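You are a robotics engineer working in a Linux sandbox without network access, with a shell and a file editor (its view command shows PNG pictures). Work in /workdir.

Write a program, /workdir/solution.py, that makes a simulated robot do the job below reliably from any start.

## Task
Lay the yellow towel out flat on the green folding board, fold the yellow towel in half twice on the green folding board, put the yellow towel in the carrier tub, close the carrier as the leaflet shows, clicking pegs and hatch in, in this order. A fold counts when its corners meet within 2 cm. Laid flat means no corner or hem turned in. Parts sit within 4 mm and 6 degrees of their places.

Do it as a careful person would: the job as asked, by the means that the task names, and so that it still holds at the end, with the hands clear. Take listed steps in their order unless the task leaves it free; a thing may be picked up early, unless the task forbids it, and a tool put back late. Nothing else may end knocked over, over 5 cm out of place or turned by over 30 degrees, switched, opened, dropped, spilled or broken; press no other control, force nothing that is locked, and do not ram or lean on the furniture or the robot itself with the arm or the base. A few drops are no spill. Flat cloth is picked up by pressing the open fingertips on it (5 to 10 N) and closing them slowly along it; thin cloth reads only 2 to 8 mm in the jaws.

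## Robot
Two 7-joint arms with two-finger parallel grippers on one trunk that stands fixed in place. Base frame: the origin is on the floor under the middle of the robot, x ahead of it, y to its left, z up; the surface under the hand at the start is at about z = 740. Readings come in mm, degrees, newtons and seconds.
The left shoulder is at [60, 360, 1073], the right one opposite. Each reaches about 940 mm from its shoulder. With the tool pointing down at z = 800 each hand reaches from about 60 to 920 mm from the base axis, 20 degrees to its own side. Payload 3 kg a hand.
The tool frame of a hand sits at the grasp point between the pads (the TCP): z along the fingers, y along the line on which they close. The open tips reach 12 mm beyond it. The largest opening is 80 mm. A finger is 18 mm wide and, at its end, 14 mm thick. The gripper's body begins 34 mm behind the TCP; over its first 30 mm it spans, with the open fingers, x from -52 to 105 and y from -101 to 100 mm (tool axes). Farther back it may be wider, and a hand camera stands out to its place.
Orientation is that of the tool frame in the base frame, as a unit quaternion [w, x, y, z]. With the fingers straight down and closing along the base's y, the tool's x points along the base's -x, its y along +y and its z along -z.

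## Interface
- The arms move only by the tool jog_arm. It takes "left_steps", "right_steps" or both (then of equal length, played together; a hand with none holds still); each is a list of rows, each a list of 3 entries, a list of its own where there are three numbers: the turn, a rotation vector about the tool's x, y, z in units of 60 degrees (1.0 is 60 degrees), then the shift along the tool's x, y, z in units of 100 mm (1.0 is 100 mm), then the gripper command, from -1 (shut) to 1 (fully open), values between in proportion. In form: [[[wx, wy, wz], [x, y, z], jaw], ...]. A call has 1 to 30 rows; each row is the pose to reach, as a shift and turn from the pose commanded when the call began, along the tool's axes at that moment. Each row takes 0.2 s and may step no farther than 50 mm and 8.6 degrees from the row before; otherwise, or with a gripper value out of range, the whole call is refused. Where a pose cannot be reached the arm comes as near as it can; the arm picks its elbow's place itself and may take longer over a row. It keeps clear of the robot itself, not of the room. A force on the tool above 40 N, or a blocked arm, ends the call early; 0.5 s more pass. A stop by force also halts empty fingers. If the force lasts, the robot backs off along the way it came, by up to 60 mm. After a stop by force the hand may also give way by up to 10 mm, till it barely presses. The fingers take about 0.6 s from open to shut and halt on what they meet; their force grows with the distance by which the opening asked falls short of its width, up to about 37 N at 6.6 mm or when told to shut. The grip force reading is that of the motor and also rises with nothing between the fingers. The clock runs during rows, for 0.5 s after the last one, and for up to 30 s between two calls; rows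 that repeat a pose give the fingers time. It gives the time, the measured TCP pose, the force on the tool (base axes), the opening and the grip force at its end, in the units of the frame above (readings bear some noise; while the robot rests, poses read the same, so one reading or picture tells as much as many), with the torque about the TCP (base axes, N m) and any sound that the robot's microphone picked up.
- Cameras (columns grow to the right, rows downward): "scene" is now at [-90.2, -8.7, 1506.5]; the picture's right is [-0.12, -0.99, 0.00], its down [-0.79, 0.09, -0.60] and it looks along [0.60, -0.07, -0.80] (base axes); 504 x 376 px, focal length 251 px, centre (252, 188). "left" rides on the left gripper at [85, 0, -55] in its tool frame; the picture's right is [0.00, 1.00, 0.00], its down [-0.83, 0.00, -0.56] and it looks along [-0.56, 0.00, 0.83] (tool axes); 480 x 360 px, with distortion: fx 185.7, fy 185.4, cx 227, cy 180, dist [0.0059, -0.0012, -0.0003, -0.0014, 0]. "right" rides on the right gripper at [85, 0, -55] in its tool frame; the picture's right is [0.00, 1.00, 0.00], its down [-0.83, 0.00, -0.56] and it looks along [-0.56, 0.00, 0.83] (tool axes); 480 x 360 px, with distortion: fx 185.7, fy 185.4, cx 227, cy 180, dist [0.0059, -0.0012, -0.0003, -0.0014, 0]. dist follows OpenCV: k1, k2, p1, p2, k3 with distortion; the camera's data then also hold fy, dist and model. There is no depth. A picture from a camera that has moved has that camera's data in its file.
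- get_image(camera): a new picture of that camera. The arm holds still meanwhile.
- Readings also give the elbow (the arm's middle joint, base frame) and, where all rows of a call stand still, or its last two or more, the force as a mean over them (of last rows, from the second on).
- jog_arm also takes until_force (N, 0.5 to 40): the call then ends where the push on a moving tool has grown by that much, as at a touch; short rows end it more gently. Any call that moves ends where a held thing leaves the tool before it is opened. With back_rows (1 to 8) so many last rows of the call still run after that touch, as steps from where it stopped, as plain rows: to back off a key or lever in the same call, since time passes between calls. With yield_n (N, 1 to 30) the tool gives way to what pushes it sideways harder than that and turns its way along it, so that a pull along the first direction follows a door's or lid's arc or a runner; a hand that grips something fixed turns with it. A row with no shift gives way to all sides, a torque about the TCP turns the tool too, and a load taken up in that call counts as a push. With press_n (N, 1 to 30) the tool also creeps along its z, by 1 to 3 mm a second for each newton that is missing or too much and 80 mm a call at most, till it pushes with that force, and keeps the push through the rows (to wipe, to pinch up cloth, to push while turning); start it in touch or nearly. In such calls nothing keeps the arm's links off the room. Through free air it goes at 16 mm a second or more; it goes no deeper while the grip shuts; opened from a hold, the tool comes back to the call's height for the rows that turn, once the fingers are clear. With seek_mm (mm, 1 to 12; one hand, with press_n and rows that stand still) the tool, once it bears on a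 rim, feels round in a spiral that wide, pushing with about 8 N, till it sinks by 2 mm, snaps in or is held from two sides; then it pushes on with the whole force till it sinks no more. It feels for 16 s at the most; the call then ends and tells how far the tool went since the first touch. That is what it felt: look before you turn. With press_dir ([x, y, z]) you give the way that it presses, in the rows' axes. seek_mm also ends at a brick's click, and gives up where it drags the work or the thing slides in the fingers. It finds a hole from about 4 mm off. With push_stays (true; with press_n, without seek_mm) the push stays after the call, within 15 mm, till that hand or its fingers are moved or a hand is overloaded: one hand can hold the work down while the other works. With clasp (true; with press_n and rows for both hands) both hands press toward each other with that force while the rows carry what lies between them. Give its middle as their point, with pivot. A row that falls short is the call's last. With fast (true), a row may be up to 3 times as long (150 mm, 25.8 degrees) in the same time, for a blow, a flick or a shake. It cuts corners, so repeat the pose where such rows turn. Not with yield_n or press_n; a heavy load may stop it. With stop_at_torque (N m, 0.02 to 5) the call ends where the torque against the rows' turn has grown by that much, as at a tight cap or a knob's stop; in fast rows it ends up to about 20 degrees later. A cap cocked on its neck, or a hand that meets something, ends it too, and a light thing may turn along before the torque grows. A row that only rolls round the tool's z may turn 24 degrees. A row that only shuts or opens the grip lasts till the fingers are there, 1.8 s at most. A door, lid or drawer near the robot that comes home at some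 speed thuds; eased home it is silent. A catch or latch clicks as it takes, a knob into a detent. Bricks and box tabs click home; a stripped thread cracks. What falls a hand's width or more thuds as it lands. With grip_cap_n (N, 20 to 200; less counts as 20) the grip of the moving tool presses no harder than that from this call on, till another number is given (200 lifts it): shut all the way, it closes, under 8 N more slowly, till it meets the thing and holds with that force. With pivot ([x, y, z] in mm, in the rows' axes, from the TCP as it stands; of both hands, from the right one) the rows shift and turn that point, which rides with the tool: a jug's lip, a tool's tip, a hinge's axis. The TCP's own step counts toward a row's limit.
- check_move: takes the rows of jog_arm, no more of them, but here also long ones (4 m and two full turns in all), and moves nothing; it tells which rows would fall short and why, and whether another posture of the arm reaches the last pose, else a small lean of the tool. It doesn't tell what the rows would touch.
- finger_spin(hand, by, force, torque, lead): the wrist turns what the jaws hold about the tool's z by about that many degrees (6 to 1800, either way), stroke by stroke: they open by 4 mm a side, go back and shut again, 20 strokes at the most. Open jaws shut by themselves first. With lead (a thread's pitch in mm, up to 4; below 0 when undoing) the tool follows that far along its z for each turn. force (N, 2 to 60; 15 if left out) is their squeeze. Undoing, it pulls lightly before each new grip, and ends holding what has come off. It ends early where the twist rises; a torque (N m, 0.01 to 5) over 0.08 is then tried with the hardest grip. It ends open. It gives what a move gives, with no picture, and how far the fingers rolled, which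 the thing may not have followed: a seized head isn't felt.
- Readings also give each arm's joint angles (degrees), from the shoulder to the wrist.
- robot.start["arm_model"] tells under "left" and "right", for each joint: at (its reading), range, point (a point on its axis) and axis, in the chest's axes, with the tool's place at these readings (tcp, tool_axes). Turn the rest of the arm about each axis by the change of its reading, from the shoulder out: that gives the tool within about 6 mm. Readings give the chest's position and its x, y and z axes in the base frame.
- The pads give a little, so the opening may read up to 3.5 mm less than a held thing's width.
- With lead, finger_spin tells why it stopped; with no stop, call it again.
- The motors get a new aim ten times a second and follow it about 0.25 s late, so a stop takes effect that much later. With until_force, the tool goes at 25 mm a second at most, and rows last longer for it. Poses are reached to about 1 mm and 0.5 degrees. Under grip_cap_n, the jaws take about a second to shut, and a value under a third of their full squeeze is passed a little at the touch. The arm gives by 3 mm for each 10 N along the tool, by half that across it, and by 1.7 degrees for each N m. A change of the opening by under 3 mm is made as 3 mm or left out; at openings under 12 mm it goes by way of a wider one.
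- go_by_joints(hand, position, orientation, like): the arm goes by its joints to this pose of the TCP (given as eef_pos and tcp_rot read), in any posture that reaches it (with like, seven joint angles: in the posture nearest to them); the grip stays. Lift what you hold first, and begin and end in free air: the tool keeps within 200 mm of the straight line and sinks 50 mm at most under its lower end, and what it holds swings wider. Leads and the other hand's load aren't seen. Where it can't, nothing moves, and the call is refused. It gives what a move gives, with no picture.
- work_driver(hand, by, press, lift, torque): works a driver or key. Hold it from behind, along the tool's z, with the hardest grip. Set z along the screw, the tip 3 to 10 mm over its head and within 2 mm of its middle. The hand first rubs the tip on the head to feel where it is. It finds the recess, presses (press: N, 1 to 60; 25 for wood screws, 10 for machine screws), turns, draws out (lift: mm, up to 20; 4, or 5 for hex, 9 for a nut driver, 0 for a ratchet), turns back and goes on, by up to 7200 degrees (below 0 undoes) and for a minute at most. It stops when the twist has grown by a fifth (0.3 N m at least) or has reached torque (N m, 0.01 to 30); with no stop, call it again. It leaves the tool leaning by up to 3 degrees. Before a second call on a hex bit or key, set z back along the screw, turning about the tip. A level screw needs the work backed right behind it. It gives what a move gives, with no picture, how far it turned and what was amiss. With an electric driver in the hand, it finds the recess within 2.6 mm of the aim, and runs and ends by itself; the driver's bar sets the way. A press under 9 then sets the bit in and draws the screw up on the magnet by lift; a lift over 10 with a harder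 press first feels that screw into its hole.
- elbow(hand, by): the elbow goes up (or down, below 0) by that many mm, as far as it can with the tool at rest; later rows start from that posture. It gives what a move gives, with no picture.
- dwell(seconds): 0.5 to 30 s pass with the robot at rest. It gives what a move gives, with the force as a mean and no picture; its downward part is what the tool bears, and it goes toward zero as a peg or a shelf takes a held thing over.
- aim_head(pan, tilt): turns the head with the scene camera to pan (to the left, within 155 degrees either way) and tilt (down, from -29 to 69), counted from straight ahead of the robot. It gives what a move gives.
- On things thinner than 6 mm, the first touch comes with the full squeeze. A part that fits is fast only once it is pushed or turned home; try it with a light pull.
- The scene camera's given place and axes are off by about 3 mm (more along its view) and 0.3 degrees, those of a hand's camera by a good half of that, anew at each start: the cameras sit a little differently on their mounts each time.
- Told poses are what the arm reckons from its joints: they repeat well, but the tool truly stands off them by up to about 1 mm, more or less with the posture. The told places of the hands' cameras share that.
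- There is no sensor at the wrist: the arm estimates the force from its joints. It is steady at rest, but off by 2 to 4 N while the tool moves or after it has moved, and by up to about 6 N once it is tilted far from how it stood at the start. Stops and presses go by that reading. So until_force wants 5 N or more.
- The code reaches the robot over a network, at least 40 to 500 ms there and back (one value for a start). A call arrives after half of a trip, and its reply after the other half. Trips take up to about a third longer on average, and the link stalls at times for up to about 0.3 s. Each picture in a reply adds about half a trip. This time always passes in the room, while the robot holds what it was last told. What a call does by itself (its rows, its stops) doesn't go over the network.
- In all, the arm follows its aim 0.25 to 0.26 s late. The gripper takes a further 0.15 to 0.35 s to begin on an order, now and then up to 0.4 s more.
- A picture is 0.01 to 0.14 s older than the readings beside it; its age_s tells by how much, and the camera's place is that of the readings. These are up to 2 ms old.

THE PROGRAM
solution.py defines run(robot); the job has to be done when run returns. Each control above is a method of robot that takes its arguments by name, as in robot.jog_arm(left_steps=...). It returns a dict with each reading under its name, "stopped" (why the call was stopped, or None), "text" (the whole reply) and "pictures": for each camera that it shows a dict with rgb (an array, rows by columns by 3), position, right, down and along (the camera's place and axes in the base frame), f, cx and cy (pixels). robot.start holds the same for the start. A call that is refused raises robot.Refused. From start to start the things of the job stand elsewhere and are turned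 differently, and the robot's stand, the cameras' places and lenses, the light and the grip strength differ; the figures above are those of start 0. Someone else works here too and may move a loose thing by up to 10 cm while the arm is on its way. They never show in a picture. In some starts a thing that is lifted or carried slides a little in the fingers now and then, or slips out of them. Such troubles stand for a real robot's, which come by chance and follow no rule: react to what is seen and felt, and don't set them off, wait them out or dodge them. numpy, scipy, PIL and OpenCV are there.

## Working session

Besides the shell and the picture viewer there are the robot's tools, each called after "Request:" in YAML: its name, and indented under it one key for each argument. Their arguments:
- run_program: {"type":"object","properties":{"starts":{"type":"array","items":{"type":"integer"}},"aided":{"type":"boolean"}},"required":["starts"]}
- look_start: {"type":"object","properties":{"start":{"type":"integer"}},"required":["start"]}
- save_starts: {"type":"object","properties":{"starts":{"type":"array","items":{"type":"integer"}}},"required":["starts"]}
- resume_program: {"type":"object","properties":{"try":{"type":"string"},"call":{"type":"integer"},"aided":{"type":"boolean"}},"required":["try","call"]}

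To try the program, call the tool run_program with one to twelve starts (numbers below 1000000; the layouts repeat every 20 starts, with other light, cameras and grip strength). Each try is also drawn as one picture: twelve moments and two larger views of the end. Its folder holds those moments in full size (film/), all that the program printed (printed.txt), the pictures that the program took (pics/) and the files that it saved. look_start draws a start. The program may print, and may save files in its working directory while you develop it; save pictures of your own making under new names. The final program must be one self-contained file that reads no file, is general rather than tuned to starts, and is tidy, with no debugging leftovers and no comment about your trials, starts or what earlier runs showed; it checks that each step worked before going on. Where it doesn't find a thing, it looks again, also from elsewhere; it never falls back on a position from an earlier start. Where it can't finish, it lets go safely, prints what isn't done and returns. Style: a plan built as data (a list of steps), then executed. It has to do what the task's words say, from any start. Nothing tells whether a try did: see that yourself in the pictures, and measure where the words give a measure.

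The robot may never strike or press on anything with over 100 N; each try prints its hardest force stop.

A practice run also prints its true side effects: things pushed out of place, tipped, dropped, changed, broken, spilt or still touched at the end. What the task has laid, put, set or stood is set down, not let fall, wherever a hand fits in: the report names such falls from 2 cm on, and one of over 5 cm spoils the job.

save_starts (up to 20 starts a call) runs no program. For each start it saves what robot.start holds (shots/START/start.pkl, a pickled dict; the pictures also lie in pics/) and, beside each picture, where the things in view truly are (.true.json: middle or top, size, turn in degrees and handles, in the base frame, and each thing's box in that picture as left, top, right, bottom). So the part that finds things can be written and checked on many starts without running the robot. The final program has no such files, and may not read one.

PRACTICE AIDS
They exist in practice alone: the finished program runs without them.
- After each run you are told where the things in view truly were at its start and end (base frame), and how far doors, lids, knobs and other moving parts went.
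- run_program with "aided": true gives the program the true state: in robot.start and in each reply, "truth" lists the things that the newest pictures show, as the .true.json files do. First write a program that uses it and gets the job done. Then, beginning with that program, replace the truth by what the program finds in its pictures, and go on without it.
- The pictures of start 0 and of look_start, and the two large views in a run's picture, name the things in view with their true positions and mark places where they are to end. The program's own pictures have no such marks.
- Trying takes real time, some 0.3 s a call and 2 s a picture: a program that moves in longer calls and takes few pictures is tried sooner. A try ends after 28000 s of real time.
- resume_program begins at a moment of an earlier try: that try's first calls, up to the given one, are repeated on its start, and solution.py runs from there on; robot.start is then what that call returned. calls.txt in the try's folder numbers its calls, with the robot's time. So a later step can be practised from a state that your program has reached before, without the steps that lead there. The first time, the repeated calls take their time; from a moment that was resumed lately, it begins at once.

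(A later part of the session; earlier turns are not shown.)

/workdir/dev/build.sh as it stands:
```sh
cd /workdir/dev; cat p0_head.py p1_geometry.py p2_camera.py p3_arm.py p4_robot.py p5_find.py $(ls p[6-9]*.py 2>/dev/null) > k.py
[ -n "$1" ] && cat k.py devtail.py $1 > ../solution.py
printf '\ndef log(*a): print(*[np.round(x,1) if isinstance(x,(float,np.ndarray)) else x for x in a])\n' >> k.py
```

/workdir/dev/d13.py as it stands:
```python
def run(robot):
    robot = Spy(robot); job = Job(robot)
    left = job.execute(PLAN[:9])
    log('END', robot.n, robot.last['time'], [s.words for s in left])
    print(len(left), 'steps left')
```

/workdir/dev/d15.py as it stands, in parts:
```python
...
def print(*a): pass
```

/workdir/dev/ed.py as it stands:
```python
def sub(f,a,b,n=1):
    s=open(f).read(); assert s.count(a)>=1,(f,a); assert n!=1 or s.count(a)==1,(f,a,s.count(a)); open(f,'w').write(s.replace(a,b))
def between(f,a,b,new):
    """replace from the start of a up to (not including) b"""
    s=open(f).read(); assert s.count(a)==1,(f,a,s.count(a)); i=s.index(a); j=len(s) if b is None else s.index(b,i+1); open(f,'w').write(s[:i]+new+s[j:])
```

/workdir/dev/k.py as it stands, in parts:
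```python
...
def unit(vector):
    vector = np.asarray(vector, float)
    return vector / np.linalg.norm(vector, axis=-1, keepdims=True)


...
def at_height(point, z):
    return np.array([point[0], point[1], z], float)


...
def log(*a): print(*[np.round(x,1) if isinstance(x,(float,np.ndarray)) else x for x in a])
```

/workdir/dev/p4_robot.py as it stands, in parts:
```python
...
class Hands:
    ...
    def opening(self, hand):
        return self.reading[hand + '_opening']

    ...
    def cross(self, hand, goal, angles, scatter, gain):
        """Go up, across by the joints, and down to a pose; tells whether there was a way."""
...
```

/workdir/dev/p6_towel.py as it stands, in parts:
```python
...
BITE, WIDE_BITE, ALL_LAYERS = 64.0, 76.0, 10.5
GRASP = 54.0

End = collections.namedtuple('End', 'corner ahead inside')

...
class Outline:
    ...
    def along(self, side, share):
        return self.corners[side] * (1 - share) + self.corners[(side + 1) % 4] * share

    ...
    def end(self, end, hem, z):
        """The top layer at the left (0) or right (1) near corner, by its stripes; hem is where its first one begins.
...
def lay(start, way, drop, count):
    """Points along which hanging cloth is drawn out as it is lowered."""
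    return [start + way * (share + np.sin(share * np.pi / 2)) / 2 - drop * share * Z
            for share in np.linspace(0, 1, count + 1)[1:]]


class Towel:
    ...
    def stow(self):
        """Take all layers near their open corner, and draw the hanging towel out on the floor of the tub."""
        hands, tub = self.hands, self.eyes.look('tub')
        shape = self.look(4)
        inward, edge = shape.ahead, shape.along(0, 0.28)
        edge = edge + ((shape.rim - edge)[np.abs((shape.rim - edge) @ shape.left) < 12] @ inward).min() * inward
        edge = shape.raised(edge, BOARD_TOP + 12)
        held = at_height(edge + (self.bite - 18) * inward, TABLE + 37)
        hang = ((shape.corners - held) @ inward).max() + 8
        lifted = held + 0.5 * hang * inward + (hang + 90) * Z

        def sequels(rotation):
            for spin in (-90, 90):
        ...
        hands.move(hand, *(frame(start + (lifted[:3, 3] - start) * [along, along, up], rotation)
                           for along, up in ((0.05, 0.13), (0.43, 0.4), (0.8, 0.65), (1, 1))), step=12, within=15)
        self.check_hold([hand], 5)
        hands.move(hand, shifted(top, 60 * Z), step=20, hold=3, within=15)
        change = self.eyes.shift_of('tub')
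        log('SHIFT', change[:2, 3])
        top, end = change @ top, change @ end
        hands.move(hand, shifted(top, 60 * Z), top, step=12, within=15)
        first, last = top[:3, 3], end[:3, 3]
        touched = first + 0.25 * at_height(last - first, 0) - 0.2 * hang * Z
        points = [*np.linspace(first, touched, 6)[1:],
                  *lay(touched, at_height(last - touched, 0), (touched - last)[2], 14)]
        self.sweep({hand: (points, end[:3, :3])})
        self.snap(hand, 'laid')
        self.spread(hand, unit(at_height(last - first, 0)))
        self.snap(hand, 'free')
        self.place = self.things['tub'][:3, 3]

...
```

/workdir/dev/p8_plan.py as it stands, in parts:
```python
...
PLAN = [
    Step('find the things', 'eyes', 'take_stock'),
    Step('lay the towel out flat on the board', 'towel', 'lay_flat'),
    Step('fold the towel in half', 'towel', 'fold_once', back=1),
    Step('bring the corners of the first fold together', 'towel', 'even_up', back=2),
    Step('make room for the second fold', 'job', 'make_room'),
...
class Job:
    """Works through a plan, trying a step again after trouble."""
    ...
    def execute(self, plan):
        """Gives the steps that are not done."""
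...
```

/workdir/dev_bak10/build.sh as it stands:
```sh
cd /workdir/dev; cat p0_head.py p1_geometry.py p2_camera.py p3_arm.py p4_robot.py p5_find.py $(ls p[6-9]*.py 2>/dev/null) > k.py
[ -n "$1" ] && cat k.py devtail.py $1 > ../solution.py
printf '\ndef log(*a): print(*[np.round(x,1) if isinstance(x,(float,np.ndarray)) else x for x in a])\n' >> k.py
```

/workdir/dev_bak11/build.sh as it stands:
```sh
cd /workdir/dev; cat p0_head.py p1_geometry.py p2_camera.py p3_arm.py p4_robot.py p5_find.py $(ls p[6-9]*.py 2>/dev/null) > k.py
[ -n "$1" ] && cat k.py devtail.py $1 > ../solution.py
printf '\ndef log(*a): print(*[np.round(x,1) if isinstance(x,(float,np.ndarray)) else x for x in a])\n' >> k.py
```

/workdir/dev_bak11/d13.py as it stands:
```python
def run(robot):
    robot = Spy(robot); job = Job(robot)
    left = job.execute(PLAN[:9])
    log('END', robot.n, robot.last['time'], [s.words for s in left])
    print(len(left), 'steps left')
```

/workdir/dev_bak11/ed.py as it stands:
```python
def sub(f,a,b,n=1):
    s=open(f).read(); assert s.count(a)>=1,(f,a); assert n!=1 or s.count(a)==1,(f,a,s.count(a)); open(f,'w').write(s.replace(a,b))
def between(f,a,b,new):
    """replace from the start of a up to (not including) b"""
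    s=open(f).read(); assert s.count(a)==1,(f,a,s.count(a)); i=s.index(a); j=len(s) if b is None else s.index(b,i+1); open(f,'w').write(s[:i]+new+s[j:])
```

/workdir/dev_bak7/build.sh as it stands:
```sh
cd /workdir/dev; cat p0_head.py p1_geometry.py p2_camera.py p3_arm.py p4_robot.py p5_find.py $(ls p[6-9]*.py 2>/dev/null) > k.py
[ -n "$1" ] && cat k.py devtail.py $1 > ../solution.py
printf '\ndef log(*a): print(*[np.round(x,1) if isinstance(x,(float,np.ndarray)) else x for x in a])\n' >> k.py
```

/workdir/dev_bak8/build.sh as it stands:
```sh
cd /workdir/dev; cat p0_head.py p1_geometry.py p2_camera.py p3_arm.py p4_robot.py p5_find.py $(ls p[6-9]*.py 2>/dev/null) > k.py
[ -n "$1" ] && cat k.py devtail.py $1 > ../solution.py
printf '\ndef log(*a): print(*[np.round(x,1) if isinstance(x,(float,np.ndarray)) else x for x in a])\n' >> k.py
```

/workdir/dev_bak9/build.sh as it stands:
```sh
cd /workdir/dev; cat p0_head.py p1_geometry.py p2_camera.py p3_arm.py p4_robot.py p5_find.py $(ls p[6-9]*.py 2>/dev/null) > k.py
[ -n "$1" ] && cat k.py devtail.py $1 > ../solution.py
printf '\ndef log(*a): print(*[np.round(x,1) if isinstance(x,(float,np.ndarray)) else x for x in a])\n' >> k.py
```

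```bash
cd /workdir/dev; cat > /tmp/e.py <<'E'
from ed import *
sub('p6_towel.py',"shape.along(0, 0.28)","shape.along(0, STOW_AT)")
sub('p6_towel.py',"GRASP = 54.0\n","GRASP = 54.0\nSTOW_AT, STOW_ASIDE = 0.28, 0.0\n")
sub('p6_towel.py',"""        first, last = top[:3, 3], end[:3, 3]
        touched = first + 0.25 * at_height(last - first, 0) - 0.2 * hang * Z
        points = [*np.linspace(first, touched, 6)[1:],
                  *lay(touched, at_height(last - touched, 0), (touched - last)[2], 14)]
""","""        first, last = top[:3, 3], end[:3, 3]
        touched = first + 0.25 * at_height(last - first, 0) - 0.2 * hang * Z
        points = [*np.linspace(first, touched, 6)[1:],
                  *lay(touched, at_height(last - touched, 0), (touched - last)[2], 14)]
        if STOW_ASIDE:
            aside = STOW_ASIDE * np.cross(Z, unit(at_height(first - last, 0)))
            points = [*(point + aside * min(1, (n + 1) / 3) for n, point in enumerate(points)), *np.linspace(last + aside, last, 5)[1:]]
""")
E
PYTHONPATH=. python3 /tmp/e.py
cat > d16.py <<'E'
STOW_AT, STOW_ASIDE = 0.18, 0.0
def run(robot):
    robot = Spy(robot); r = robot.dwell(seconds=0.5); robot.start = dict(r, arm_model=MODEL)
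    job = Job(robot)
    for h in HANDS: job.hands.grip[h] = min(80, max(0, round(job.hands.opening(h))))
    left = job.execute(PLAN[:1] + PLAN[7:9])
    log('END', robot.n, robot.last['time'], [s.words for s in left])
    print(len(left), 'steps left')
E
grep -n "^PLAN" -A22 p8_plan.py; for r in 069_start271 069_start265 068_start252 066_start247; do grep "== put the towel in" ../runs/$r/log.txt; done; ls ../runs | tail -3; sed -n '/^class Job/,$p' p8_plan.py | head -90
```

```text
8:PLAN = [
9-    Step('find the things', 'eyes', 'take_stock'),
10-    Step('lay the towel out flat on the board', 'towel', 'lay_flat'),
11-    Step('fold the towel in half', 'towel', 'fold_once', back=1),
12-    Step('bring the corners of the first fold together', 'towel', 'even_up', back=2),
13-    Step('make room for the second fold', 'job', 'make_room'),
14-    Step('fold the towel in half again', 'towel', 'fold_twice', back=2),
15-    Step('bring the corners of the second fold together', 'towel', 'match_corners', back=3),
16-    Step('put the towel in the tub', 'towel', 'stow'),
17-    Step('see that the towel lies in the tub', 'towel', 'tuck_in', back=1),
18-    Step('set the cover on the tub', 'parts', 'place', ('cover',)),
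19-    Step('click the near peg in', 'parts', 'click_in', ('peg near',)),
20-    Step('click the far peg in', 'parts', 'click_in', ('peg far',)),
21-    Step('click the hatch in', 'parts', 'click_in', ('hatch',)),
22-    Step('stand the bottle in the cover', 'parts', 'place', ('bottle',)),
23-    Step('take the hands away', 'job', 'retire'),
24-]
25-TRIES = 4
26-
27-
28-class Job:
29-    """Works through a plan, trying a step again after trouble."""
30-
== put the towel in the tub 179
== put the towel in the tub 168
== put the towel in the tub 241
== put the towel in the tub 164
071_start296
071_start297
071_start306
class Job:
    """Works through a plan, trying a step again after trouble."""

    def __init__(self, robot):
        self.hands = Hands(robot)
        self.eyes = Eyes(robot, self.hands)
        self.towel, self.parts, self.job = Towel(self.hands, self.eyes), Parts(self.hands, self.eyes), self

    def make_room(self):
        for _ in range(3):
            self.eyes.look('cover')
            movable = [name for name in self.towel.in_the_way() if name in HOMES]
            if not movable:
                return
            self.eyes.look(movable[0])
            self.parts.put_aside(movable[0], -self.towel.shape.left)

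    def retire(self):
        for hand in HANDS:
            self.hands.park(hand)

    def attempt(self, action, *arguments):
        """Run an action; tells what went wrong, if anything did."""
        try:
            action(*arguments)
        except Exception as setback:
            log('TROUBLE', repr(setback), '' if isinstance(setback, Trouble) else traceback.format_exc()[-600:])
            return str(setback) or repr(setback)
        return None

    def recover(self):
        """Set down what is held, and leave the hands open and off the things."""
        for action in (self.parts.put_back, self.towel.release, self.hands.lift_off):
            self.attempt(action)

    def execute(self, plan):
        """Gives the steps that are not done."""
        failures, number = collections.Counter(), 0
        while number < len(plan):
            step = plan[number]
            log('==', step.words, self.hands.robot.n)
            trouble = self.attempt(getattr(getattr(self, step.worker), step.action), *step.arguments)
            if trouble is None:
                number += 1
                continue
            print(f'Could not {step.words}: {trouble}.')
            self.recover()
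            failures[number] += 1
            if failures[number] == TRIES:
                self.attempt(self.retire)
                break
            number -= step.back
        return plan[number:]


def run(robot):
    left = Job(robot).execute(PLAN)
    print('Not done: ' + '; '.join(step.words for step in left) + '.' if left else 'The job is done.')
```

```bash
cd /workdir/dev; sh build.sh d16.py
```

```text
(no output)
```

Request:
resume_program:
  try: "069_start271"
  call: 179
  aided: true

```text
start 271: the program ran to its end; ended at 464 s after 39 calls; force stops 0; side effects: none; picture: runs/072_start271/film.png
truly, at the start (base frame, mm): yellow towel middle [488.0, -14.0, 764.0], its own corners [[620.0, -151.0, 759.0], [613.0, 154.0, 759.0], [448.0, 19.0, 764.0], [362.0, -145.0, 759.0]], 78% lying open; green folding board top [488.0, -2.0, 756.0], turned 90.0 degrees; carrier tub top [498.0, 328.0, 744.0], turned -90.0 degrees; carrier cover middle [498.0, -337.0, 795.0], turned -90.0 degrees; drinking bottle middle [781.0, -301.0, 757.0], turned 166.0 degrees; cover peg middle [702.0, 113.0, 750.0], turned 134.0 degrees; cover peg middle [690.0, 29.0, 750.0], turned -80.0 degrees; feeding hatch middle [685.0, -250.0, 776.0], turned 90.0 degrees; carrier tub middle [498.0, 328.0, 771.0], turned -90.0 degrees; bottle block middle [685.0, -217.0, 757.0], turned -90.0 degrees; peg block middle [685.0, 213.0, 751.0], turned -90.0 degrees; green folding board middle [488.0, -2.0, 748.0], turned -90.0 degrees; leaflet middle [847.0, 24.0, 873.0], turned -90.0 degrees
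truly, at the end (base frame, mm): yellow towel middle [505.0, 309.0, 765.0], its own corners [[556.0, 395.0, 770.0], [564.0, 379.0, 747.0], [569.0, 391.0, 756.0], [567.0, 390.0, 766.0]], 22% lying open; green folding board top [488.0, -2.0, 756.0], turned 90.0 degrees; carrier tub top [498.0, 328.0, 744.0], turned -90.0 degrees; carrier cover middle [525.0, -408.0, 795.0], turned -90.0 degrees; drinking bottle middle [781.0, -301.0, 757.0], turned 166.0 degrees; cover peg middle [690.0, 29.0, 750.0], turned -80.0 degrees; feeding hatch middle [685.0, -250.0, 776.0], turned 90.0 degrees; carrier tub middle [498.0, 328.0, 771.0], turned -90.0 degrees; peg block middle [685.0, 213.0, 751.0], turned -90.0 degrees; green folding board middle [488.0, -2.0, 748.0], turned -90.0 degrees; leaflet middle [847.0, 24.0, 873.0], turned -90.0 degrees
0 steps left
```

```bash
cd /workdir/dev; ls ../runs | tail -2; python3 t106.py 072 v
```

```text
071_start306
072_start271
1
before  in [-41. -38. -35. -37.] [0.0, 0.0, 0.0, 0.0] lat [20. 29. 29. 22.] [0.0, 0.0, 0.0, 0.0] z [ 0.  7. 13. 18.]
shut    in [ -2.  -6. -12.  -8.] [0.0, 0.0, 0.0, 0.0] lat [19. 28. 25. 21.] [0.0, 0.0, 0.0, 0.0] z [ 8. 13. 22. 50.]
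laid    in [ -7.  -7. -10.   1.] [0.0, 0.0, 0.0, 0.0] lat [22. 31. 26. 17.] [0.0, 0.0, 0.0, 0.0] z [21. 27. 37. 63.]
final   in [-32. -44. -43. -48.] [0.0, 0.0, 0.0, 0.0] lat [21. 26. 24. 14.] [0.0, 0.0, 0.0, 0.0] z [ 0.  9. 19. 23.]
rel change in [-14.7, -16.8, -19.7] [0.0, 0.0, 0.0] lat [-4.4, -5.8, -10.4] [0.0, 0.0, 0.0]
gap before 10.6 after 17.9 [18.]
('072_start271', 10.6, 17.9, 12.5) lat [20. 29. 29. 22.] [19. 28. 25. 21.] [22. 31. 26. 17.] [21. 26. 24. 14.] in [-41. -38. -35. -37.] [ -2.  -6. -12.  -8.] [ -7.  -7. -10.   1.] [-32. -44. -43. -48.] z [21. 27. 37. 63.] [ 0.  9. 19. 23.]
```

```bash
cd /workdir/dev; sed -i '1s/.*/STOW_AT, STOW_ASIDE = 0.28, 15.0/' d16.py; sh build.sh d16.py
```

```text
(no output)
```

Request:
resume_program:
  try: "069_start271"
  call: 179
  aided: true

```text
start 271: the program ran to its end; ended at 465 s after 39 calls; force stops 0; side effects: none; picture: runs/073_start271/film.png
truly, at the start (base frame, mm): yellow towel middle [488.0, -14.0, 764.0], its own corners [[620.0, -151.0, 759.0], [613.0, 154.0, 759.0], [448.0, 19.0, 764.0], [362.0, -145.0, 759.0]], 78% lying open; green folding board top [488.0, -2.0, 756.0], turned 90.0 degrees; carrier tub top [498.0, 328.0, 744.0], turned -90.0 degrees; carrier cover middle [498.0, -337.0, 795.0], turned -90.0 degrees; drinking bottle middle [781.0, -301.0, 757.0], turned 166.0 degrees; cover peg middle [702.0, 113.0, 750.0], turned 134.0 degrees; cover peg middle [690.0, 29.0, 750.0], turned -80.0 degrees; feeding hatch middle [685.0, -250.0, 776.0], turned 90.0 degrees; carrier tub middle [498.0, 328.0, 771.0], turned -90.0 degrees; bottle block middle [685.0, -217.0, 757.0], turned -90.0 degrees; peg block middle [685.0, 213.0, 751.0], turned -90.0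 degrees; green folding board middle [488.0, -2.0, 748.0], turned -90.0 degrees; leaflet middle [847.0, 24.0, 873.0], turned -90.0 degrees
truly, at the end (base frame, mm): yellow towel middle [500.0, 325.0, 760.0], its own corners [[557.0, 404.0, 763.0], [558.0, 403.0, 747.0], [566.0, 405.0, 752.0], [567.0, 401.0, 758.0]], 23% lying open; green folding board top [488.0, -2.0, 756.0], turned 90.0 degrees; carrier tub top [498.0, 328.0, 744.0], turned -90.0 degrees; carrier cover middle [525.0, -408.0, 795.0], turned -90.0 degrees; drinking bottle middle [781.0, -301.0, 757.0], turned 166.0 degrees; cover peg middle [690.0, 29.0, 750.0], turned -80.0 degrees; feeding hatch middle [685.0, -250.0, 776.0], turned 90.0 degrees; carrier tub middle [498.0, 328.0, 771.0], turned -90.0 degrees; peg block middle [685.0, 213.0, 751.0], turned -90.0 degrees; green folding board middle [488.0, -2.0, 748.0], turned -90.0 degrees; leaflet middle [847.0, 24.0, 873.0], turned -90.0 degrees
0 steps left
```

```bash
cd /workdir/dev; python3 t106.py 073 v | tail -1;  sed -i '1s/.*/STOW_AT, STOW_ASIDE = 0.38, 0.0/' d16.py; sh build.sh d16.py
```

```text
('073_start271', 10.6, 10.4, 11.9) lat [37. 47. 46. 40.] [25. 38. 37. 37.] [19. 41. 38. 38.] [33. 41. 42. 32.] in [-40. -37. -34. -36.] [-19. -19. -23. -10.] [-31. -22. -22.  -2.] [-55. -57. -53. -56.] z [22. 30. 38. 63.] [ 0.  5. 11. 16.]
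```

Request:
resume_program:
  try: "069_start271"
  call: 179
  aided: true

```text
start 271: the program ran to its end; ended at 466 s after 39 calls; force stops 0; side effects: none; picture: runs/074_start271/film.png
truly, at the start (base frame, mm): yellow towel middle [488.0, -14.0, 764.0], its own corners [[620.0, -151.0, 759.0], [613.0, 154.0, 759.0], [448.0, 19.0, 764.0], [362.0, -145.0, 759.0]], 78% lying open; green folding board top [488.0, -2.0, 756.0], turned 90.0 degrees; carrier tub top [498.0, 328.0, 744.0], turned -90.0 degrees; carrier cover middle [498.0, -337.0, 795.0], turned -90.0 degrees; drinking bottle middle [781.0, -301.0, 757.0], turned 166.0 degrees; cover peg middle [702.0, 113.0, 750.0], turned 134.0 degrees; cover peg middle [690.0, 29.0, 750.0], turned -80.0 degrees; feeding hatch middle [685.0, -250.0, 776.0], turned 90.0 degrees; carrier tub middle [498.0, 328.0, 771.0], turned -90.0 degrees; bottle block middle [685.0, -217.0, 757.0], turned -90.0 degrees; peg block middle [685.0, 213.0, 751.0], turned -90.0 degrees; green folding board middle [488.0, -2.0, 748.0], turned -90.0 degrees; leaflet middle [847.0, 24.0, 873.0], turned -90.0 degrees
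truly, at the end (base frame, mm): yellow towel middle [487.0, 326.0, 760.0], its own corners [[559.0, 392.0, 763.0], [530.0, 397.0, 747.0], [568.0, 386.0, 747.0], [569.0, 388.0, 752.0]], 23% lying open; green folding board top [488.0, -2.0, 756.0], turned 90.0 degrees; carrier tub top [498.0, 329.0, 744.0], turned -90.0 degrees; carrier cover middle [525.0, -408.0, 795.0], turned -90.0 degrees; drinking bottle middle [781.0, -301.0, 757.0], turned 166.0 degrees; cover peg middle [702.0, 113.0, 750.0], turned 134.0 degrees; cover peg middle [690.0, 29.0, 750.0], turned -80.0 degrees; feeding hatch middle [685.0, -250.0, 776.0], turned 90.0 degrees; carrier tub middle [498.0, 329.0, 771.0], turned -90.0 degrees; peg block middle [685.0, 213.0, 751.0], turned -90.0 degrees; green folding board middle [488.0, -2.0, 748.0], turned -90.0 degrees; leaflet middle [847.0, 24.0, 873.0], turned -90.0 degrees
0 steps left
```

```bash
cd /workdir/dev; python3 t106.py 074 v | tail -1
```

```text
('074_start271', 10.6, 40.0, 10.7) lat [55. 64. 64. 57.] [29. 47. 51. 54.] [22. 56. 50. 54.] [23. 61. 62. 52.] in [-40. -37. -34. -36.] [-30. -32. -29.  -6.] [-41. -30. -29.  15.] [-49. -38. -40. -44.] z [14. 20. 32. 64.] [ 0.  0.  5. 16.]
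```

```bash
cd /workdir/dev; sed -i 's/^STOW_AT, STOW_ASIDE = .*/STOW_AT, STOW_ASIDE = 0.23, 12.0/' p6_towel.py; sh build.sh d13.py
```

```text
(no output)
```

Request:
run_program:
  starts: [247,252,265,271,284,289,292,133,238,260,261,262]
  aided: true

```text
start 247: the program ran to its end; ended at 403 s after 187 calls; force stops 0; side effects: none; picture: runs/075_start247/film.png
truly, at the start (base frame, mm): yellow towel middle [544.0, 105.0, 764.0], its own corners [[680.0, -28.0, 759.0], [665.0, 276.0, 759.0], [504.0, 137.0, 764.0], [422.0, -29.0, 759.0]], 77% lying open; green folding board top [526.0, 98.0, 756.0], turned 89.0 degrees; carrier tub top [548.0, 428.0, 744.0], turned -90.0 degrees; carrier cover middle [616.0, -346.0, 795.0], turned -83.0 degrees; drinking bottle middle [783.0, 76.0, 757.0], turned -34.0 degrees; cover peg middle [781.0, 198.0, 750.0], turned -135.0 degrees; cover peg middle [772.0, 418.0, 750.0], turned 138.0 degrees; feeding hatch middle [764.0, -99.0, 776.0], turned 103.0 degrees; carrier tub middle [548.0, 428.0, 771.0], turned -90.0 degrees; green folding board middle [526.0, 98.0, 748.0], turned -91.0 degrees
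truly, at the end (base frame, mm): yellow towel middle [559.0, 419.0, 759.0], its own corners [[612.0, 500.0, 767.0], [612.0, 500.0, 747.0], [622.0, 502.0, 752.0], [623.0, 499.0, 758.0]], 25% lying open; green folding board top [526.0, 98.0, 756.0], turned 89.0 degrees; carrier tub top [548.0, 428.0, 744.0], turned -90.0 degrees; carrier cover middle [616.0, -346.0, 795.0], turned -83.0 degrees; drinking bottle middle [783.0, 76.0, 757.0], turned -34.0 degrees; cover peg middle [772.0, 418.0, 750.0], turned 138.0 degrees; feeding hatch middle [764.0, -99.0, 776.0], turned 103.0 degrees; carrier tub middle [548.0, 428.0, 771.0], turned -90.0 degrees; peg block middle [735.0, 313.0, 751.0], turned -90.0 degrees; green folding board middle [526.0, 98.0, 748.0], turned -91.0 degrees; leaflet middle [920.0, 111.0, 873.0], turned -91.0 degrees
0 steps left

start 252: the program ran to its end; ended at 468 s after 216 calls; force stops 3, the hardest at 40 N; side effects: none; picture: runs/075_start252/film.png
truly, at the start (base frame, mm): yellow towel middle [594.0, 55.0, 764.0], its own corners [[730.0, -78.0, 759.0], [715.0, 227.0, 759.0], [554.0, 87.0, 764.0], [472.0, -79.0, 759.0]], 77% lying open; green folding board top [569.0, 47.0, 756.0], turned 90.0 degrees; carrier tub top [598.0, 378.0, 744.0], turned -90.0 degrees; carrier cover middle [594.0, -311.0, 795.0], turned -88.0 degrees; drinking bottle middle [766.0, 85.0, 757.0], turned -18.0 degrees; cover peg middle [833.0, 81.0, 750.0], turned 85.0 degrees; cover peg middle [849.0, 354.0, 750.0], turned 71.0 degrees; feeding hatch middle [807.0, -169.0, 776.0], turned 90.0 degrees; carrier tub middle [598.0, 378.0, 771.0], turned -90.0 degrees; green folding board middle [569.0, 47.0, 748.0], turned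 -90.0 degrees; bottle block middle [807.0, -136.0, 757.0], turned -90.0 degrees; peg block middle [785.0, 263.0, 751.0], turned -90.0 degrees
truly, at the end (base frame, mm): yellow towel middle [609.0, 365.0, 761.0], its own corners [[659.0, 454.0, 759.0], [656.0, 439.0, 747.0], [666.0, 452.0, 748.0], [672.0, 453.0, 753.0]], 24% lying open; green folding board top [569.0, 47.0, 756.0], turned 90.0 degrees; carrier tub top [598.0, 378.0, 744.0], turned -90.0 degrees; carrier cover middle [594.0, -311.0, 795.0], turned -88.0 degrees; drinking bottle middle [766.0, 85.0, 757.0], turned -18.0 degrees; cover peg middle [833.0, 81.0, 750.0], turned 85.0 degrees; cover peg middle [849.0, 354.0, 750.0], turned 71.0 degrees; feeding hatch middle [807.0, -169.0, 776.0], turned 90.0 degrees; carrier tub middle [598.0, 378.0, 771.0], turned -90.0 degrees; peg block middle [785.0, 263.0, 751.0], turned -90.0 degrees; green folding board middle [569.0, 47.0, 748.0], turned -90.0 degrees; leaflet middle [968.0, 54.0, 873.0], turned -93.0 degrees
0 steps left

start 265: the program ran to its end; ended at 501 s after 196 calls; force stops 0; side effects: none; picture: runs/075_start265/film.png
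truly, at the start (base frame, mm): yellow towel middle [594.0, 105.0, 764.0], its own corners [[730.0, -28.0, 759.0], [715.0, 277.0, 759.0], [554.0, 137.0, 764.0], [472.0, -29.0, 759.0]], 77% lying open; green folding board top [588.0, 98.0, 756.0], turned 90.0 degrees; carrier tub top [598.0, 428.0, 744.0], turned -90.0 degrees; carrier cover middle [615.0, -294.0, 795.0], turned 4.0 degrees; drinking bottle middle [777.0, 82.0, 757.0], turned -165.0 degrees; cover peg middle [819.0, 425.0, 750.0], turned -57.0 degrees; cover peg middle [803.0, -1.0, 750.0], turned -20.0 degrees; feeding hatch middle [790.0, -156.0, 776.0], turned 92.0 degrees; carrier tub middle [598.0, 428.0, 771.0], turned -90.0 degrees; bottle block middle [789.0, -123.0, 757.0], turned -88.0 degrees; green folding board middle [588.0, 98.0, 748.0], turned -90.0 degrees
truly, at the end (base frame, mm): yellow towel middle [608.0, 416.0, 764.0], its own corners [[666.0, 498.0, 767.0], [658.0, 482.0, 747.0], [666.0, 495.0, 747.0], [676.0, 500.0, 759.0]], 23% lying open; green folding board top [588.0, 98.0, 756.0], turned 90.0 degrees; carrier tub top [598.0, 429.0, 744.0], turned -90.0 degrees; carrier cover middle [615.0, -294.0, 795.0], turned 4.0 degrees; drinking bottle middle [777.0, 82.0, 757.0], turned -165.0 degrees; cover peg middle [819.0, 425.0, 750.0], turned -57.0 degrees; feeding hatch middle [790.0, -156.0, 776.0], turned 92.0 degrees; carrier tub middle [598.0, 429.0, 771.0], turned -90.0 degrees; peg block middle [785.0, 313.0, 751.0], turned -90.0 degrees; green folding board middle [588.0, 98.0, 748.0], turned -90.0 degrees
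0 steps left

start 271: the program ran to its end; ended at 411 s after 191 calls; force stops 0; side effects: none; picture: runs/075_start271/film.png
truly, at the start (base frame, mm): yellow towel middle [488.0, -14.0, 764.0], its own corners [[620.0, -151.0, 759.0], [613.0, 154.0, 759.0], [448.0, 19.0, 764.0], [362.0, -145.0, 759.0]], 78% lying open; green folding board top [488.0, -2.0, 756.0], turned 90.0 degrees; carrier tub top [498.0, 328.0, 744.0], turned -90.0 degrees; carrier cover middle [498.0, -337.0, 795.0], turned -90.0 degrees; drinking bottle middle [781.0, -301.0, 757.0], turned 166.0 degrees; cover peg middle [702.0, 113.0, 750.0], turned 134.0 degrees; cover peg middle [690.0, 29.0, 750.0], turned -80.0 degrees; feeding hatch middle [685.0, -250.0, 776.0], turned 90.0 degrees; carrier tub middle [498.0, 328.0, 771.0], turned -90.0 degrees; bottle block middle [685.0, -217.0, 757.0], turned -90.0 degrees; peg block middle [685.0, 213.0, 751.0], turned -90.0 degrees; green folding board middle [488.0, -2.0, 748.0], turned -90.0 degrees; leaflet middle [847.0, 24.0, 873.0], turned -90.0 degrees
truly, at the end (base frame, mm): yellow towel middle [510.0, 315.0, 764.0], its own corners [[561.0, 399.0, 763.0], [556.0, 396.0, 747.0], [571.0, 396.0, 751.0], [564.0, 400.0, 755.0]], 23% lying open; green folding board top [488.0, -2.0, 756.0], turned 90.0 degrees; carrier tub top [498.0, 328.0, 744.0], turned -90.0 degrees; carrier cover middle [525.0, -408.0, 795.0], turned -90.0 degrees; drinking bottle middle [781.0, -301.0, 757.0], turned 166.0 degrees; cover peg middle [690.0, 29.0, 750.0], turned -80.0 degrees; feeding hatch middle [685.0, -250.0, 776.0], turned 90.0 degrees; carrier tub middle [498.0, 328.0, 771.0], turned -90.0 degrees; peg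 block middle [685.0, 213.0, 751.0], turned -90.0 degrees; green folding board middle [488.0, -2.0, 748.0], turned -90.0 degrees; leaflet middle [847.0, 24.0, 873.0], turned -90.0 degrees
0 steps left

start 284: the program ran to its end; ended at 390 s after 183 calls; force stops 0; side effects: none; picture: runs/075_start284/film.png
truly, at the start (base frame, mm): yellow towel middle [529.0, -53.0, 764.0], its own corners [[666.0, -185.0, 759.0], [649.0, 119.0, 759.0], [489.0, -21.0, 764.0], [408.0, -188.0, 759.0]], 78% lying open; green folding board top [525.0, -53.0, 756.0], turned 92.0 degrees; carrier tub top [548.0, 278.0, 744.0], turned -90.0 degrees; carrier cover middle [505.0, -449.0, 795.0], turned 102.0 degrees; drinking bottle middle [767.0, -143.0, 757.0], turned 58.0 degrees; cover peg middle [756.0, 49.0, 750.0], turned 151.0 degrees; cover peg middle [740.0, -12.0, 750.0], turned -149.0 degrees; feeding hatch middle [751.0, -320.0, 776.0], turned 94.0 degrees; carrier tub middle [548.0, 278.0, 771.0], turned -90.0 degrees; peg block middle [735.0, 163.0, 751.0], turned -90.0 degrees; bottle block middle [748.0, -287.0, 757.0], turned -86.0 degrees; green folding board middle [525.0, -53.0, 748.0], turned -88.0 degrees; leaflet middle [913.0, -80.0, 873.0], turned -92.0 degrees
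truly, at the end (base frame, mm): yellow towel middle [555.0, 269.0, 761.0], its own corners [[612.0, 350.0, 771.0], [603.0, 330.0, 747.0], [616.0, 355.0, 753.0], [614.0, 351.0, 761.0]], 23% lying open; green folding board top [526.0, -52.0, 756.0], turned 92.0 degrees; carrier tub top [548.0, 278.0, 744.0], turned -90.0 degrees; carrier cover middle [505.0, -449.0, 795.0], turned 102.0 degrees; drinking bottle middle [767.0, -143.0, 757.0], turned 58.0 degrees; cover peg middle [756.0, 49.0, 750.0], turned 151.0 degrees; cover peg middle [740.0, -12.0, 750.0], turned -149.0 degrees; feeding hatch middle [751.0, -320.0, 776.0], turned 94.0 degrees; carrier tub middle [548.0, 278.0, 771.0], turned -90.0 degrees; peg block middle [735.0, 163.0, 751.0], turned -90.0 degrees; green folding board middle [526.0, -52.0, 748.0], turned -88.0 degrees
truly, parts that move: door lever turns from 0 (shut) to 40 (open) degrees: -0 at the start, -0 to -0 on the way, -0 at the end
0 steps left

start 289: the program ran to its end; ended at 412 s after 183 calls; force stops 0; side effects: none; picture: runs/075_start289/film.png
truly, at the start (base frame, mm): yellow towel middle [433.0, -56.0, 764.0], its own corners [[570.0, -188.0, 759.0], [553.0, 116.0, 759.0], [393.0, -24.0, 764.0], [312.0, -191.0, 759.0]], 77% lying open; green folding board top [434.0, -47.0, 756.0], turned 89.0 degrees; carrier tub top [448.0, 278.0, 744.0], turned -90.0 degrees; carrier cover middle [445.0, -463.0, 795.0], turned -88.0 degrees; drinking bottle middle [634.0, -127.0, 757.0], turned 137.0 degrees; cover peg middle [639.0, -18.0, 750.0], turned 143.0 degrees; cover peg middle [668.0, 57.0, 750.0], turned -6.0 degrees; feeding hatch middle [638.0, -294.0, 776.0], turned 92.0 degrees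; bottle block middle [636.0, -261.0, 757.0], turned -88.0 degrees; peg block middle [635.0, 163.0, 751.0], turned -90.0 degrees; carrier tub middle [448.0, 278.0, 771.0], turned -90.0 degrees; leaflet middle [819.0, -80.0, 873.0], turned -90.0 degrees; green folding board middle [434.0, -47.0, 748.0], turned -91.0 degrees
truly, at the end (base frame, mm): yellow towel middle [456.0, 269.0, 759.0], its own corners [[514.0, 349.0, 763.0], [516.0, 342.0, 747.0], [522.0, 352.0, 750.0], [523.0, 346.0, 758.0]], 24% lying open; green folding board top [434.0, -47.0, 756.0], turned 89.0 degrees; carrier tub top [448.0, 278.0, 744.0], turned -90.0 degrees; carrier cover middle [445.0, -463.0, 795.0], turned -88.0 degrees; drinking bottle middle [634.0, -127.0, 757.0], turned 137.0 degrees; cover peg middle [639.0, -18.0, 750.0], turned 143.0 degrees; feeding hatch middle [638.0, -294.0, 776.0], turned 92.0 degrees; carrier tub middle [448.0, 278.0, 771.0], turned -90.0 degrees; peg block middle [635.0, 163.0, 751.0], turned -90.0 degrees; green folding board middle [434.0, -47.0, 748.0], turned -91.0 degrees
truly, parts that move: door lever turns from 0 (shut) to 40 (open) degrees: -0 at the start, -0 to -0 on the way, -0 at the end
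0 steps left

start 292: the program ran to its end; ended at 408 s after 179 calls; force stops 0; side effects: none; picture: runs/075_start292/film.png
truly, at the start (base frame, mm): yellow towel middle [594.0, 55.0, 764.0], its own corners [[730.0, -78.0, 759.0], [715.0, 227.0, 759.0], [554.0, 87.0, 764.0], [472.0, -79.0, 759.0]], 77% lying open; green folding board top [569.0, 47.0, 756.0], turned 90.0 degrees; carrier tub top [598.0, 378.0, 744.0], turned -90.0 degrees; carrier cover middle [594.0, -311.0, 795.0], turned -88.0 degrees; drinking bottle middle [766.0, 85.0, 757.0], turned -18.0 degrees; cover peg middle [833.0, 81.0, 750.0], turned 85.0 degrees; cover peg middle [849.0, 354.0, 750.0], turned 71.0 degrees; feeding hatch middle [807.0, -169.0, 776.0], turned 90.0 degrees; carrier tub middle [598.0, 378.0, 771.0], turned -90.0 degrees; bottle block middle [807.0, -136.0, 757.0], turned -90.0 degrees; green folding board middle [569.0, 47.0, 748.0], turned -90.0 degrees; peg block middle [785.0, 263.0, 751.0], turned -90.0 degrees
truly, at the end (base frame, mm): yellow towel middle [608.0, 368.0, 763.0], its own corners [[661.0, 449.0, 780.0], [642.0, 422.0, 746.0], [663.0, 454.0, 753.0], [665.0, 450.0, 766.0]], 22% lying open; green folding board top [569.0, 47.0, 756.0], turned 90.0 degrees; carrier tub top [598.0, 379.0, 744.0], turned -90.0 degrees; carrier cover middle [594.0, -311.0, 795.0], turned -88.0 degrees; drinking bottle middle [766.0, 85.0, 757.0], turned -18.0 degrees; cover peg middle [833.0, 81.0, 750.0], turned 85.0 degrees; cover peg middle [849.0, 354.0, 750.0], turned 71.0 degrees; feeding hatch middle [807.0, -169.0, 776.0], turned 90.0 degrees; carrier tub middle [598.0, 379.0, 771.0], turned -90.0 degrees; peg block middle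 [785.0, 263.0, 751.0], turned -90.0 degrees; green folding board middle [569.0, 47.0, 748.0], turned -90.0 degrees
0 steps left

start 133: the program ran to its end; ended at 453 s after 190 calls; force stops 0; side effects: none; picture: runs/075_start133/film.png
truly, at the start (base frame, mm): yellow towel middle [437.0, -14.0, 764.0], its own corners [[574.0, -147.0, 759.0], [557.0, 158.0, 759.0], [397.0, 18.0, 764.0], [316.0, -149.0, 759.0]], 78% lying open; green folding board top [433.0, 7.0, 756.0], turned 89.0 degrees; carrier tub top [448.0, 328.0, 744.0], turned -90.0 degrees; carrier cover middle [435.0, -386.0, 795.0], turned 175.0 degrees; drinking bottle middle [640.0, -365.0, 757.0], turned -96.0 degrees; cover peg middle [665.0, 61.0, 750.0], turned -74.0 degrees; cover peg middle [638.0, -62.0, 750.0], turned -62.0 degrees; feeding hatch middle [646.0, -242.0, 776.0], turned 94.0 degrees; peg block middle [635.0, 213.0, 751.0], turned -90.0 degrees; carrier tub middle [448.0, 328.0, 771.0], turned -90.0 degrees; bottle block middle [644.0, -209.0, 757.0], turned -86.0 degrees; leaflet middle [813.0, -38.0, 873.0], turned -86.0 degrees; green folding board middle [433.0, 7.0, 748.0], turned -91.0 degrees
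truly, at the end (base frame, mm): yellow towel middle [454.0, 319.0, 759.0], its own corners [[512.0, 397.0, 766.0], [509.0, 400.0, 747.0], [517.0, 403.0, 752.0], [518.0, 397.0, 758.0]], 25% lying open; green folding board top [434.0, 7.0, 756.0], turned 89.0 degrees; carrier tub top [448.0, 328.0, 744.0], turned -90.0 degrees; carrier cover middle [435.0, -386.0, 795.0], turned 175.0 degrees; drinking bottle middle [640.0, -365.0, 757.0], turned -96.0 degrees; cover peg middle [665.0, 61.0, 750.0], turned -74.0 degrees; feeding hatch middle [646.0, -242.0, 776.0], turned 94.0 degrees; carrier tub middle [448.0, 328.0, 771.0], turned -90.0 degrees; peg block middle [635.0, 213.0, 751.0], turned -90.0 degrees; green folding board middle [434.0, 7.0, 748.0], turned -91.0 degrees
truly, parts that move: door lever turns from 0 (shut) to 40 (open) degrees: -0 at the start, -0 to -0 on the way, -0 at the end
0 steps left

start 238: the program ran to its end; ended at 431 s after 206 calls; force stops 0; side effects: none; picture: runs/075_start238/film.png
truly, at the start (base frame, mm): yellow towel middle [490.0, 47.0, 764.0], its own corners [[628.0, -84.0, 759.0], [608.0, 221.0, 759.0], [449.0, 79.0, 764.0], [371.0, -89.0, 759.0]], 77% lying open; green folding board top [478.0, 46.0, 756.0], turned 91.0 degrees; carrier tub top [498.0, 378.0, 744.0], turned -90.0 degrees; carrier cover middle [498.0, -287.0, 795.0], turned -90.0 degrees; drinking bottle middle [687.0, 53.0, 757.0], turned -3.0 degrees; cover peg middle [670.0, 173.0, 750.0], turned -178.0 degrees; cover peg middle [743.0, 284.0, 750.0], turned -67.0 degrees; feeding hatch middle [721.0, -207.0, 776.0], turned 56.0 degrees; carrier tub middle [498.0, 378.0, 771.0], turned -90.0 degrees; peg block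 middle [685.0, 263.0, 751.0], turned -90.0 degrees; bottle block middle [739.0, -180.0, 757.0], turned -124.0 degrees; green folding board middle [478.0, 46.0, 748.0], turned -89.0 degrees
truly, at the end (base frame, mm): yellow towel middle [508.0, 367.0, 759.0], its own corners [[564.0, 450.0, 762.0], [562.0, 444.0, 747.0], [567.0, 452.0, 750.0], [572.0, 450.0, 756.0]], 25% lying open; green folding board top [478.0, 46.0, 756.0], turned 91.0 degrees; carrier tub top [498.0, 379.0, 744.0], turned -90.0 degrees; carrier cover middle [528.0, -355.0, 795.0], turned -90.0 degrees; drinking bottle middle [687.0, 53.0, 757.0], turned -3.0 degrees; cover peg middle [670.0, 173.0, 750.0], turned -178.0 degrees; cover peg middle [743.0, 284.0, 750.0], turned -67.0 degrees; feeding hatch middle [721.0, -207.0, 776.0], turned 56.0 degrees; carrier tub middle [498.0, 379.0, 771.0], turned -90.0 degrees; peg block middle [685.0, 263.0, 751.0], turned -90.0 degrees; green folding board middle [478.0, 46.0, 748.0], turned -89.0 degrees; leaflet middle [874.0, 134.0, 873.0], turned -89.0 degrees
Could not make room for the second fold: the right hand was stopped in row 7 (right hand): the held thing left the tool; the commanded pose is now the measured one.
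0 steps left

start 260: the program ran to its end; ended at 349 s after 172 calls; force stops 0; side effects: none; picture: runs/075_start260/film.png
truly, at the start (base frame, mm): yellow towel middle [444.0, 5.0, 764.0], its own corners [[580.0, -128.0, 759.0], [565.0, 176.0, 759.0], [404.0, 37.0, 764.0], [322.0, -129.0, 759.0]], 77% lying open; green folding board top [422.0, -27.0, 756.0], turned 91.0 degrees; carrier tub top [448.0, 328.0, 744.0], turned -90.0 degrees; carrier cover middle [466.0, -421.0, 795.0], turned 179.0 degrees; drinking bottle middle [643.0, 29.0, 757.0], turned 43.0 degrees; cover peg middle [653.0, 325.0, 750.0], turned 34.0 degrees; cover peg middle [649.0, 112.0, 750.0], turned 96.0 degrees; feeding hatch middle [657.0, -285.0, 776.0], turned 102.0 degrees; bottle block middle [650.0, -253.0, 757.0], turned -78.0 degrees; peg block middle [635.0, 213.0, 751.0], turned -90.0 degrees; green folding board middle [422.0, -27.0, 748.0], turned -89.0 degrees; leaflet middle [813.0, 35.0, 873.0], turned -90.0 degrees; carrier tub middle [448.0, 328.0, 771.0], turned -90.0 degrees
truly, at the end (base frame, mm): yellow towel middle [456.0, 323.0, 761.0], its own corners [[513.0, 404.0, 762.0], [504.0, 397.0, 747.0], [515.0, 406.0, 749.0], [521.0, 401.0, 756.0]], 24% lying open; green folding board top [422.0, -27.0, 756.0], turned 90.0 degrees; carrier tub top [448.0, 330.0, 744.0], turned -90.0 degrees; carrier cover middle [466.0, -421.0, 795.0], turned 179.0 degrees; drinking bottle middle [643.0, 29.0, 757.0], turned 43.0 degrees; cover peg middle [653.0, 325.0, 750.0], turned 34.0 degrees; cover peg middle [649.0, 112.0, 750.0], turned 96.0 degrees; feeding hatch middle [657.0, -285.0, 776.0], turned 102.0 degrees; carrier tub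 middle [448.0, 330.0, 771.0], turned -90.0 degrees; peg block middle [635.0, 213.0, 751.0], turned -90.0 degrees; green folding board middle [422.0, -27.0, 748.0], turned -90.0 degrees; leaflet middle [813.0, 35.0, 873.0], turned -90.0 degrees
truly, parts that move: door lever turns from 0 (shut) to 40 (open) degrees: -0 at the start, -0 to -0 on the way, -0 at the end
0 steps left

start 261: the program ran to its end; ended at 366 s after 160 calls; force stops 0; side effects: none; picture: runs/075_start261/film.png
truly, at the start (base frame, mm): yellow towel middle [541.0, -67.0, 764.0], its own corners [[672.0, -204.0, 759.0], [666.0, 101.0, 759.0], [501.0, -34.0, 764.0], [415.0, -198.0, 759.0]], 77% lying open; green folding board top [533.0, -49.0, 756.0], turned 90.0 degrees; carrier tub top [548.0, 278.0, 744.0], turned -90.0 degrees; carrier cover middle [489.0, -441.0, 795.0], turned -1.0 degrees; drinking bottle middle [801.0, -411.0, 757.0], turned 103.0 degrees; cover peg middle [838.0, 141.0, 750.0], turned 162.0 degrees; cover peg middle [725.0, -133.0, 750.0], turned 121.0 degrees; feeding hatch middle [745.0, -279.0, 776.0], turned 97.0 degrees; peg block middle [735.0, 163.0, 751.0], turned -90.0 degrees; carrier tub middle [548.0, 278.0, 771.0], turned -90.0 degrees; green folding board middle [533.0, -49.0, 748.0], turned -90.0 degrees; bottle block middle [741.0, -246.0, 757.0], turned -83.0 degrees; leaflet middle [912.0, -125.0, 873.0], turned -95.0 degrees
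truly, at the end (base frame, mm): yellow towel middle [551.0, 270.0, 761.0], its own corners [[611.0, 343.0, 780.0], [615.0, 319.0, 747.0], [618.0, 351.0, 760.0], [609.0, 346.0, 769.0]], 23% lying open; green folding board top [533.0, -49.0, 756.0], turned 90.0 degrees; carrier tub top [548.0, 278.0, 744.0], turned -90.0 degrees; carrier cover middle [489.0, -441.0, 795.0], turned -1.0 degrees; drinking bottle middle [801.0, -411.0, 757.0], turned 103.0 degrees; feeding hatch middle [745.0, -279.0, 776.0], turned 97.0 degrees; carrier tub middle [548.0, 278.0, 771.0], turned -90.0 degrees; peg block middle [735.0, 163.0, 751.0], turned -90.0 degrees; green folding board middle [533.0, -49.0, 748.0], turned -90.0 degrees
0 steps left

start 262: the program ran to its end; ended at 422 s after 200 calls; force stops 1, the hardest at 40 N; side effects: none; picture: runs/075_start262/film.png
truly, at the start (base frame, mm): yellow towel middle [579.0, 70.0, 764.0], its own corners [[714.0, -65.0, 759.0], [702.0, 240.0, 759.0], [539.0, 103.0, 764.0], [456.0, -63.0, 759.0]], 78% lying open; green folding board top [588.0, 98.0, 756.0], turned 90.0 degrees; carrier tub top [598.0, 428.0, 744.0], turned -90.0 degrees; carrier cover middle [598.0, -237.0, 795.0], turned -90.0 degrees; drinking bottle middle [780.0, 149.0, 757.0], turned 172.0 degrees; cover peg middle [837.0, 356.0, 750.0], turned -93.0 degrees; cover peg middle [814.0, 235.0, 750.0], turned -111.0 degrees; feeding hatch middle [791.0, -150.0, 776.0], turned 93.0 degrees; carrier tub middle [598.0, 428.0, 771.0], turned -90.0 degrees; green folding board middle [588.0, 98.0, 748.0], turned -90.0 degrees; peg block middle [785.0, 313.0, 751.0], turned -90.0 degrees
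truly, at the end (base frame, mm): yellow towel middle [609.0, 410.0, 763.0], its own corners [[658.0, 493.0, 768.0], [659.0, 495.0, 747.0], [665.0, 498.0, 752.0], [667.0, 495.0, 758.0]], 23% lying open; green folding board top [588.0, 98.0, 756.0], turned 90.0 degrees; carrier tub top [598.0, 428.0, 744.0], turned -90.0 degrees; carrier cover middle [588.0, -332.0, 795.0], turned -98.0 degrees; drinking bottle middle [780.0, 149.0, 757.0], turned 172.0 degrees; cover peg middle [837.0, 356.0, 750.0], turned -93.0 degrees; feeding hatch middle [791.0, -150.0, 776.0], turned 93.0 degrees; carrier tub middle [598.0, 428.0, 771.0], turned -90.0 degrees; peg block middle [785.0, 313.0, 751.0], turned -90.0 degrees; green folding board middle [588.0, 98.0, 748.0], turned -90.0 degrees
0 steps left
```

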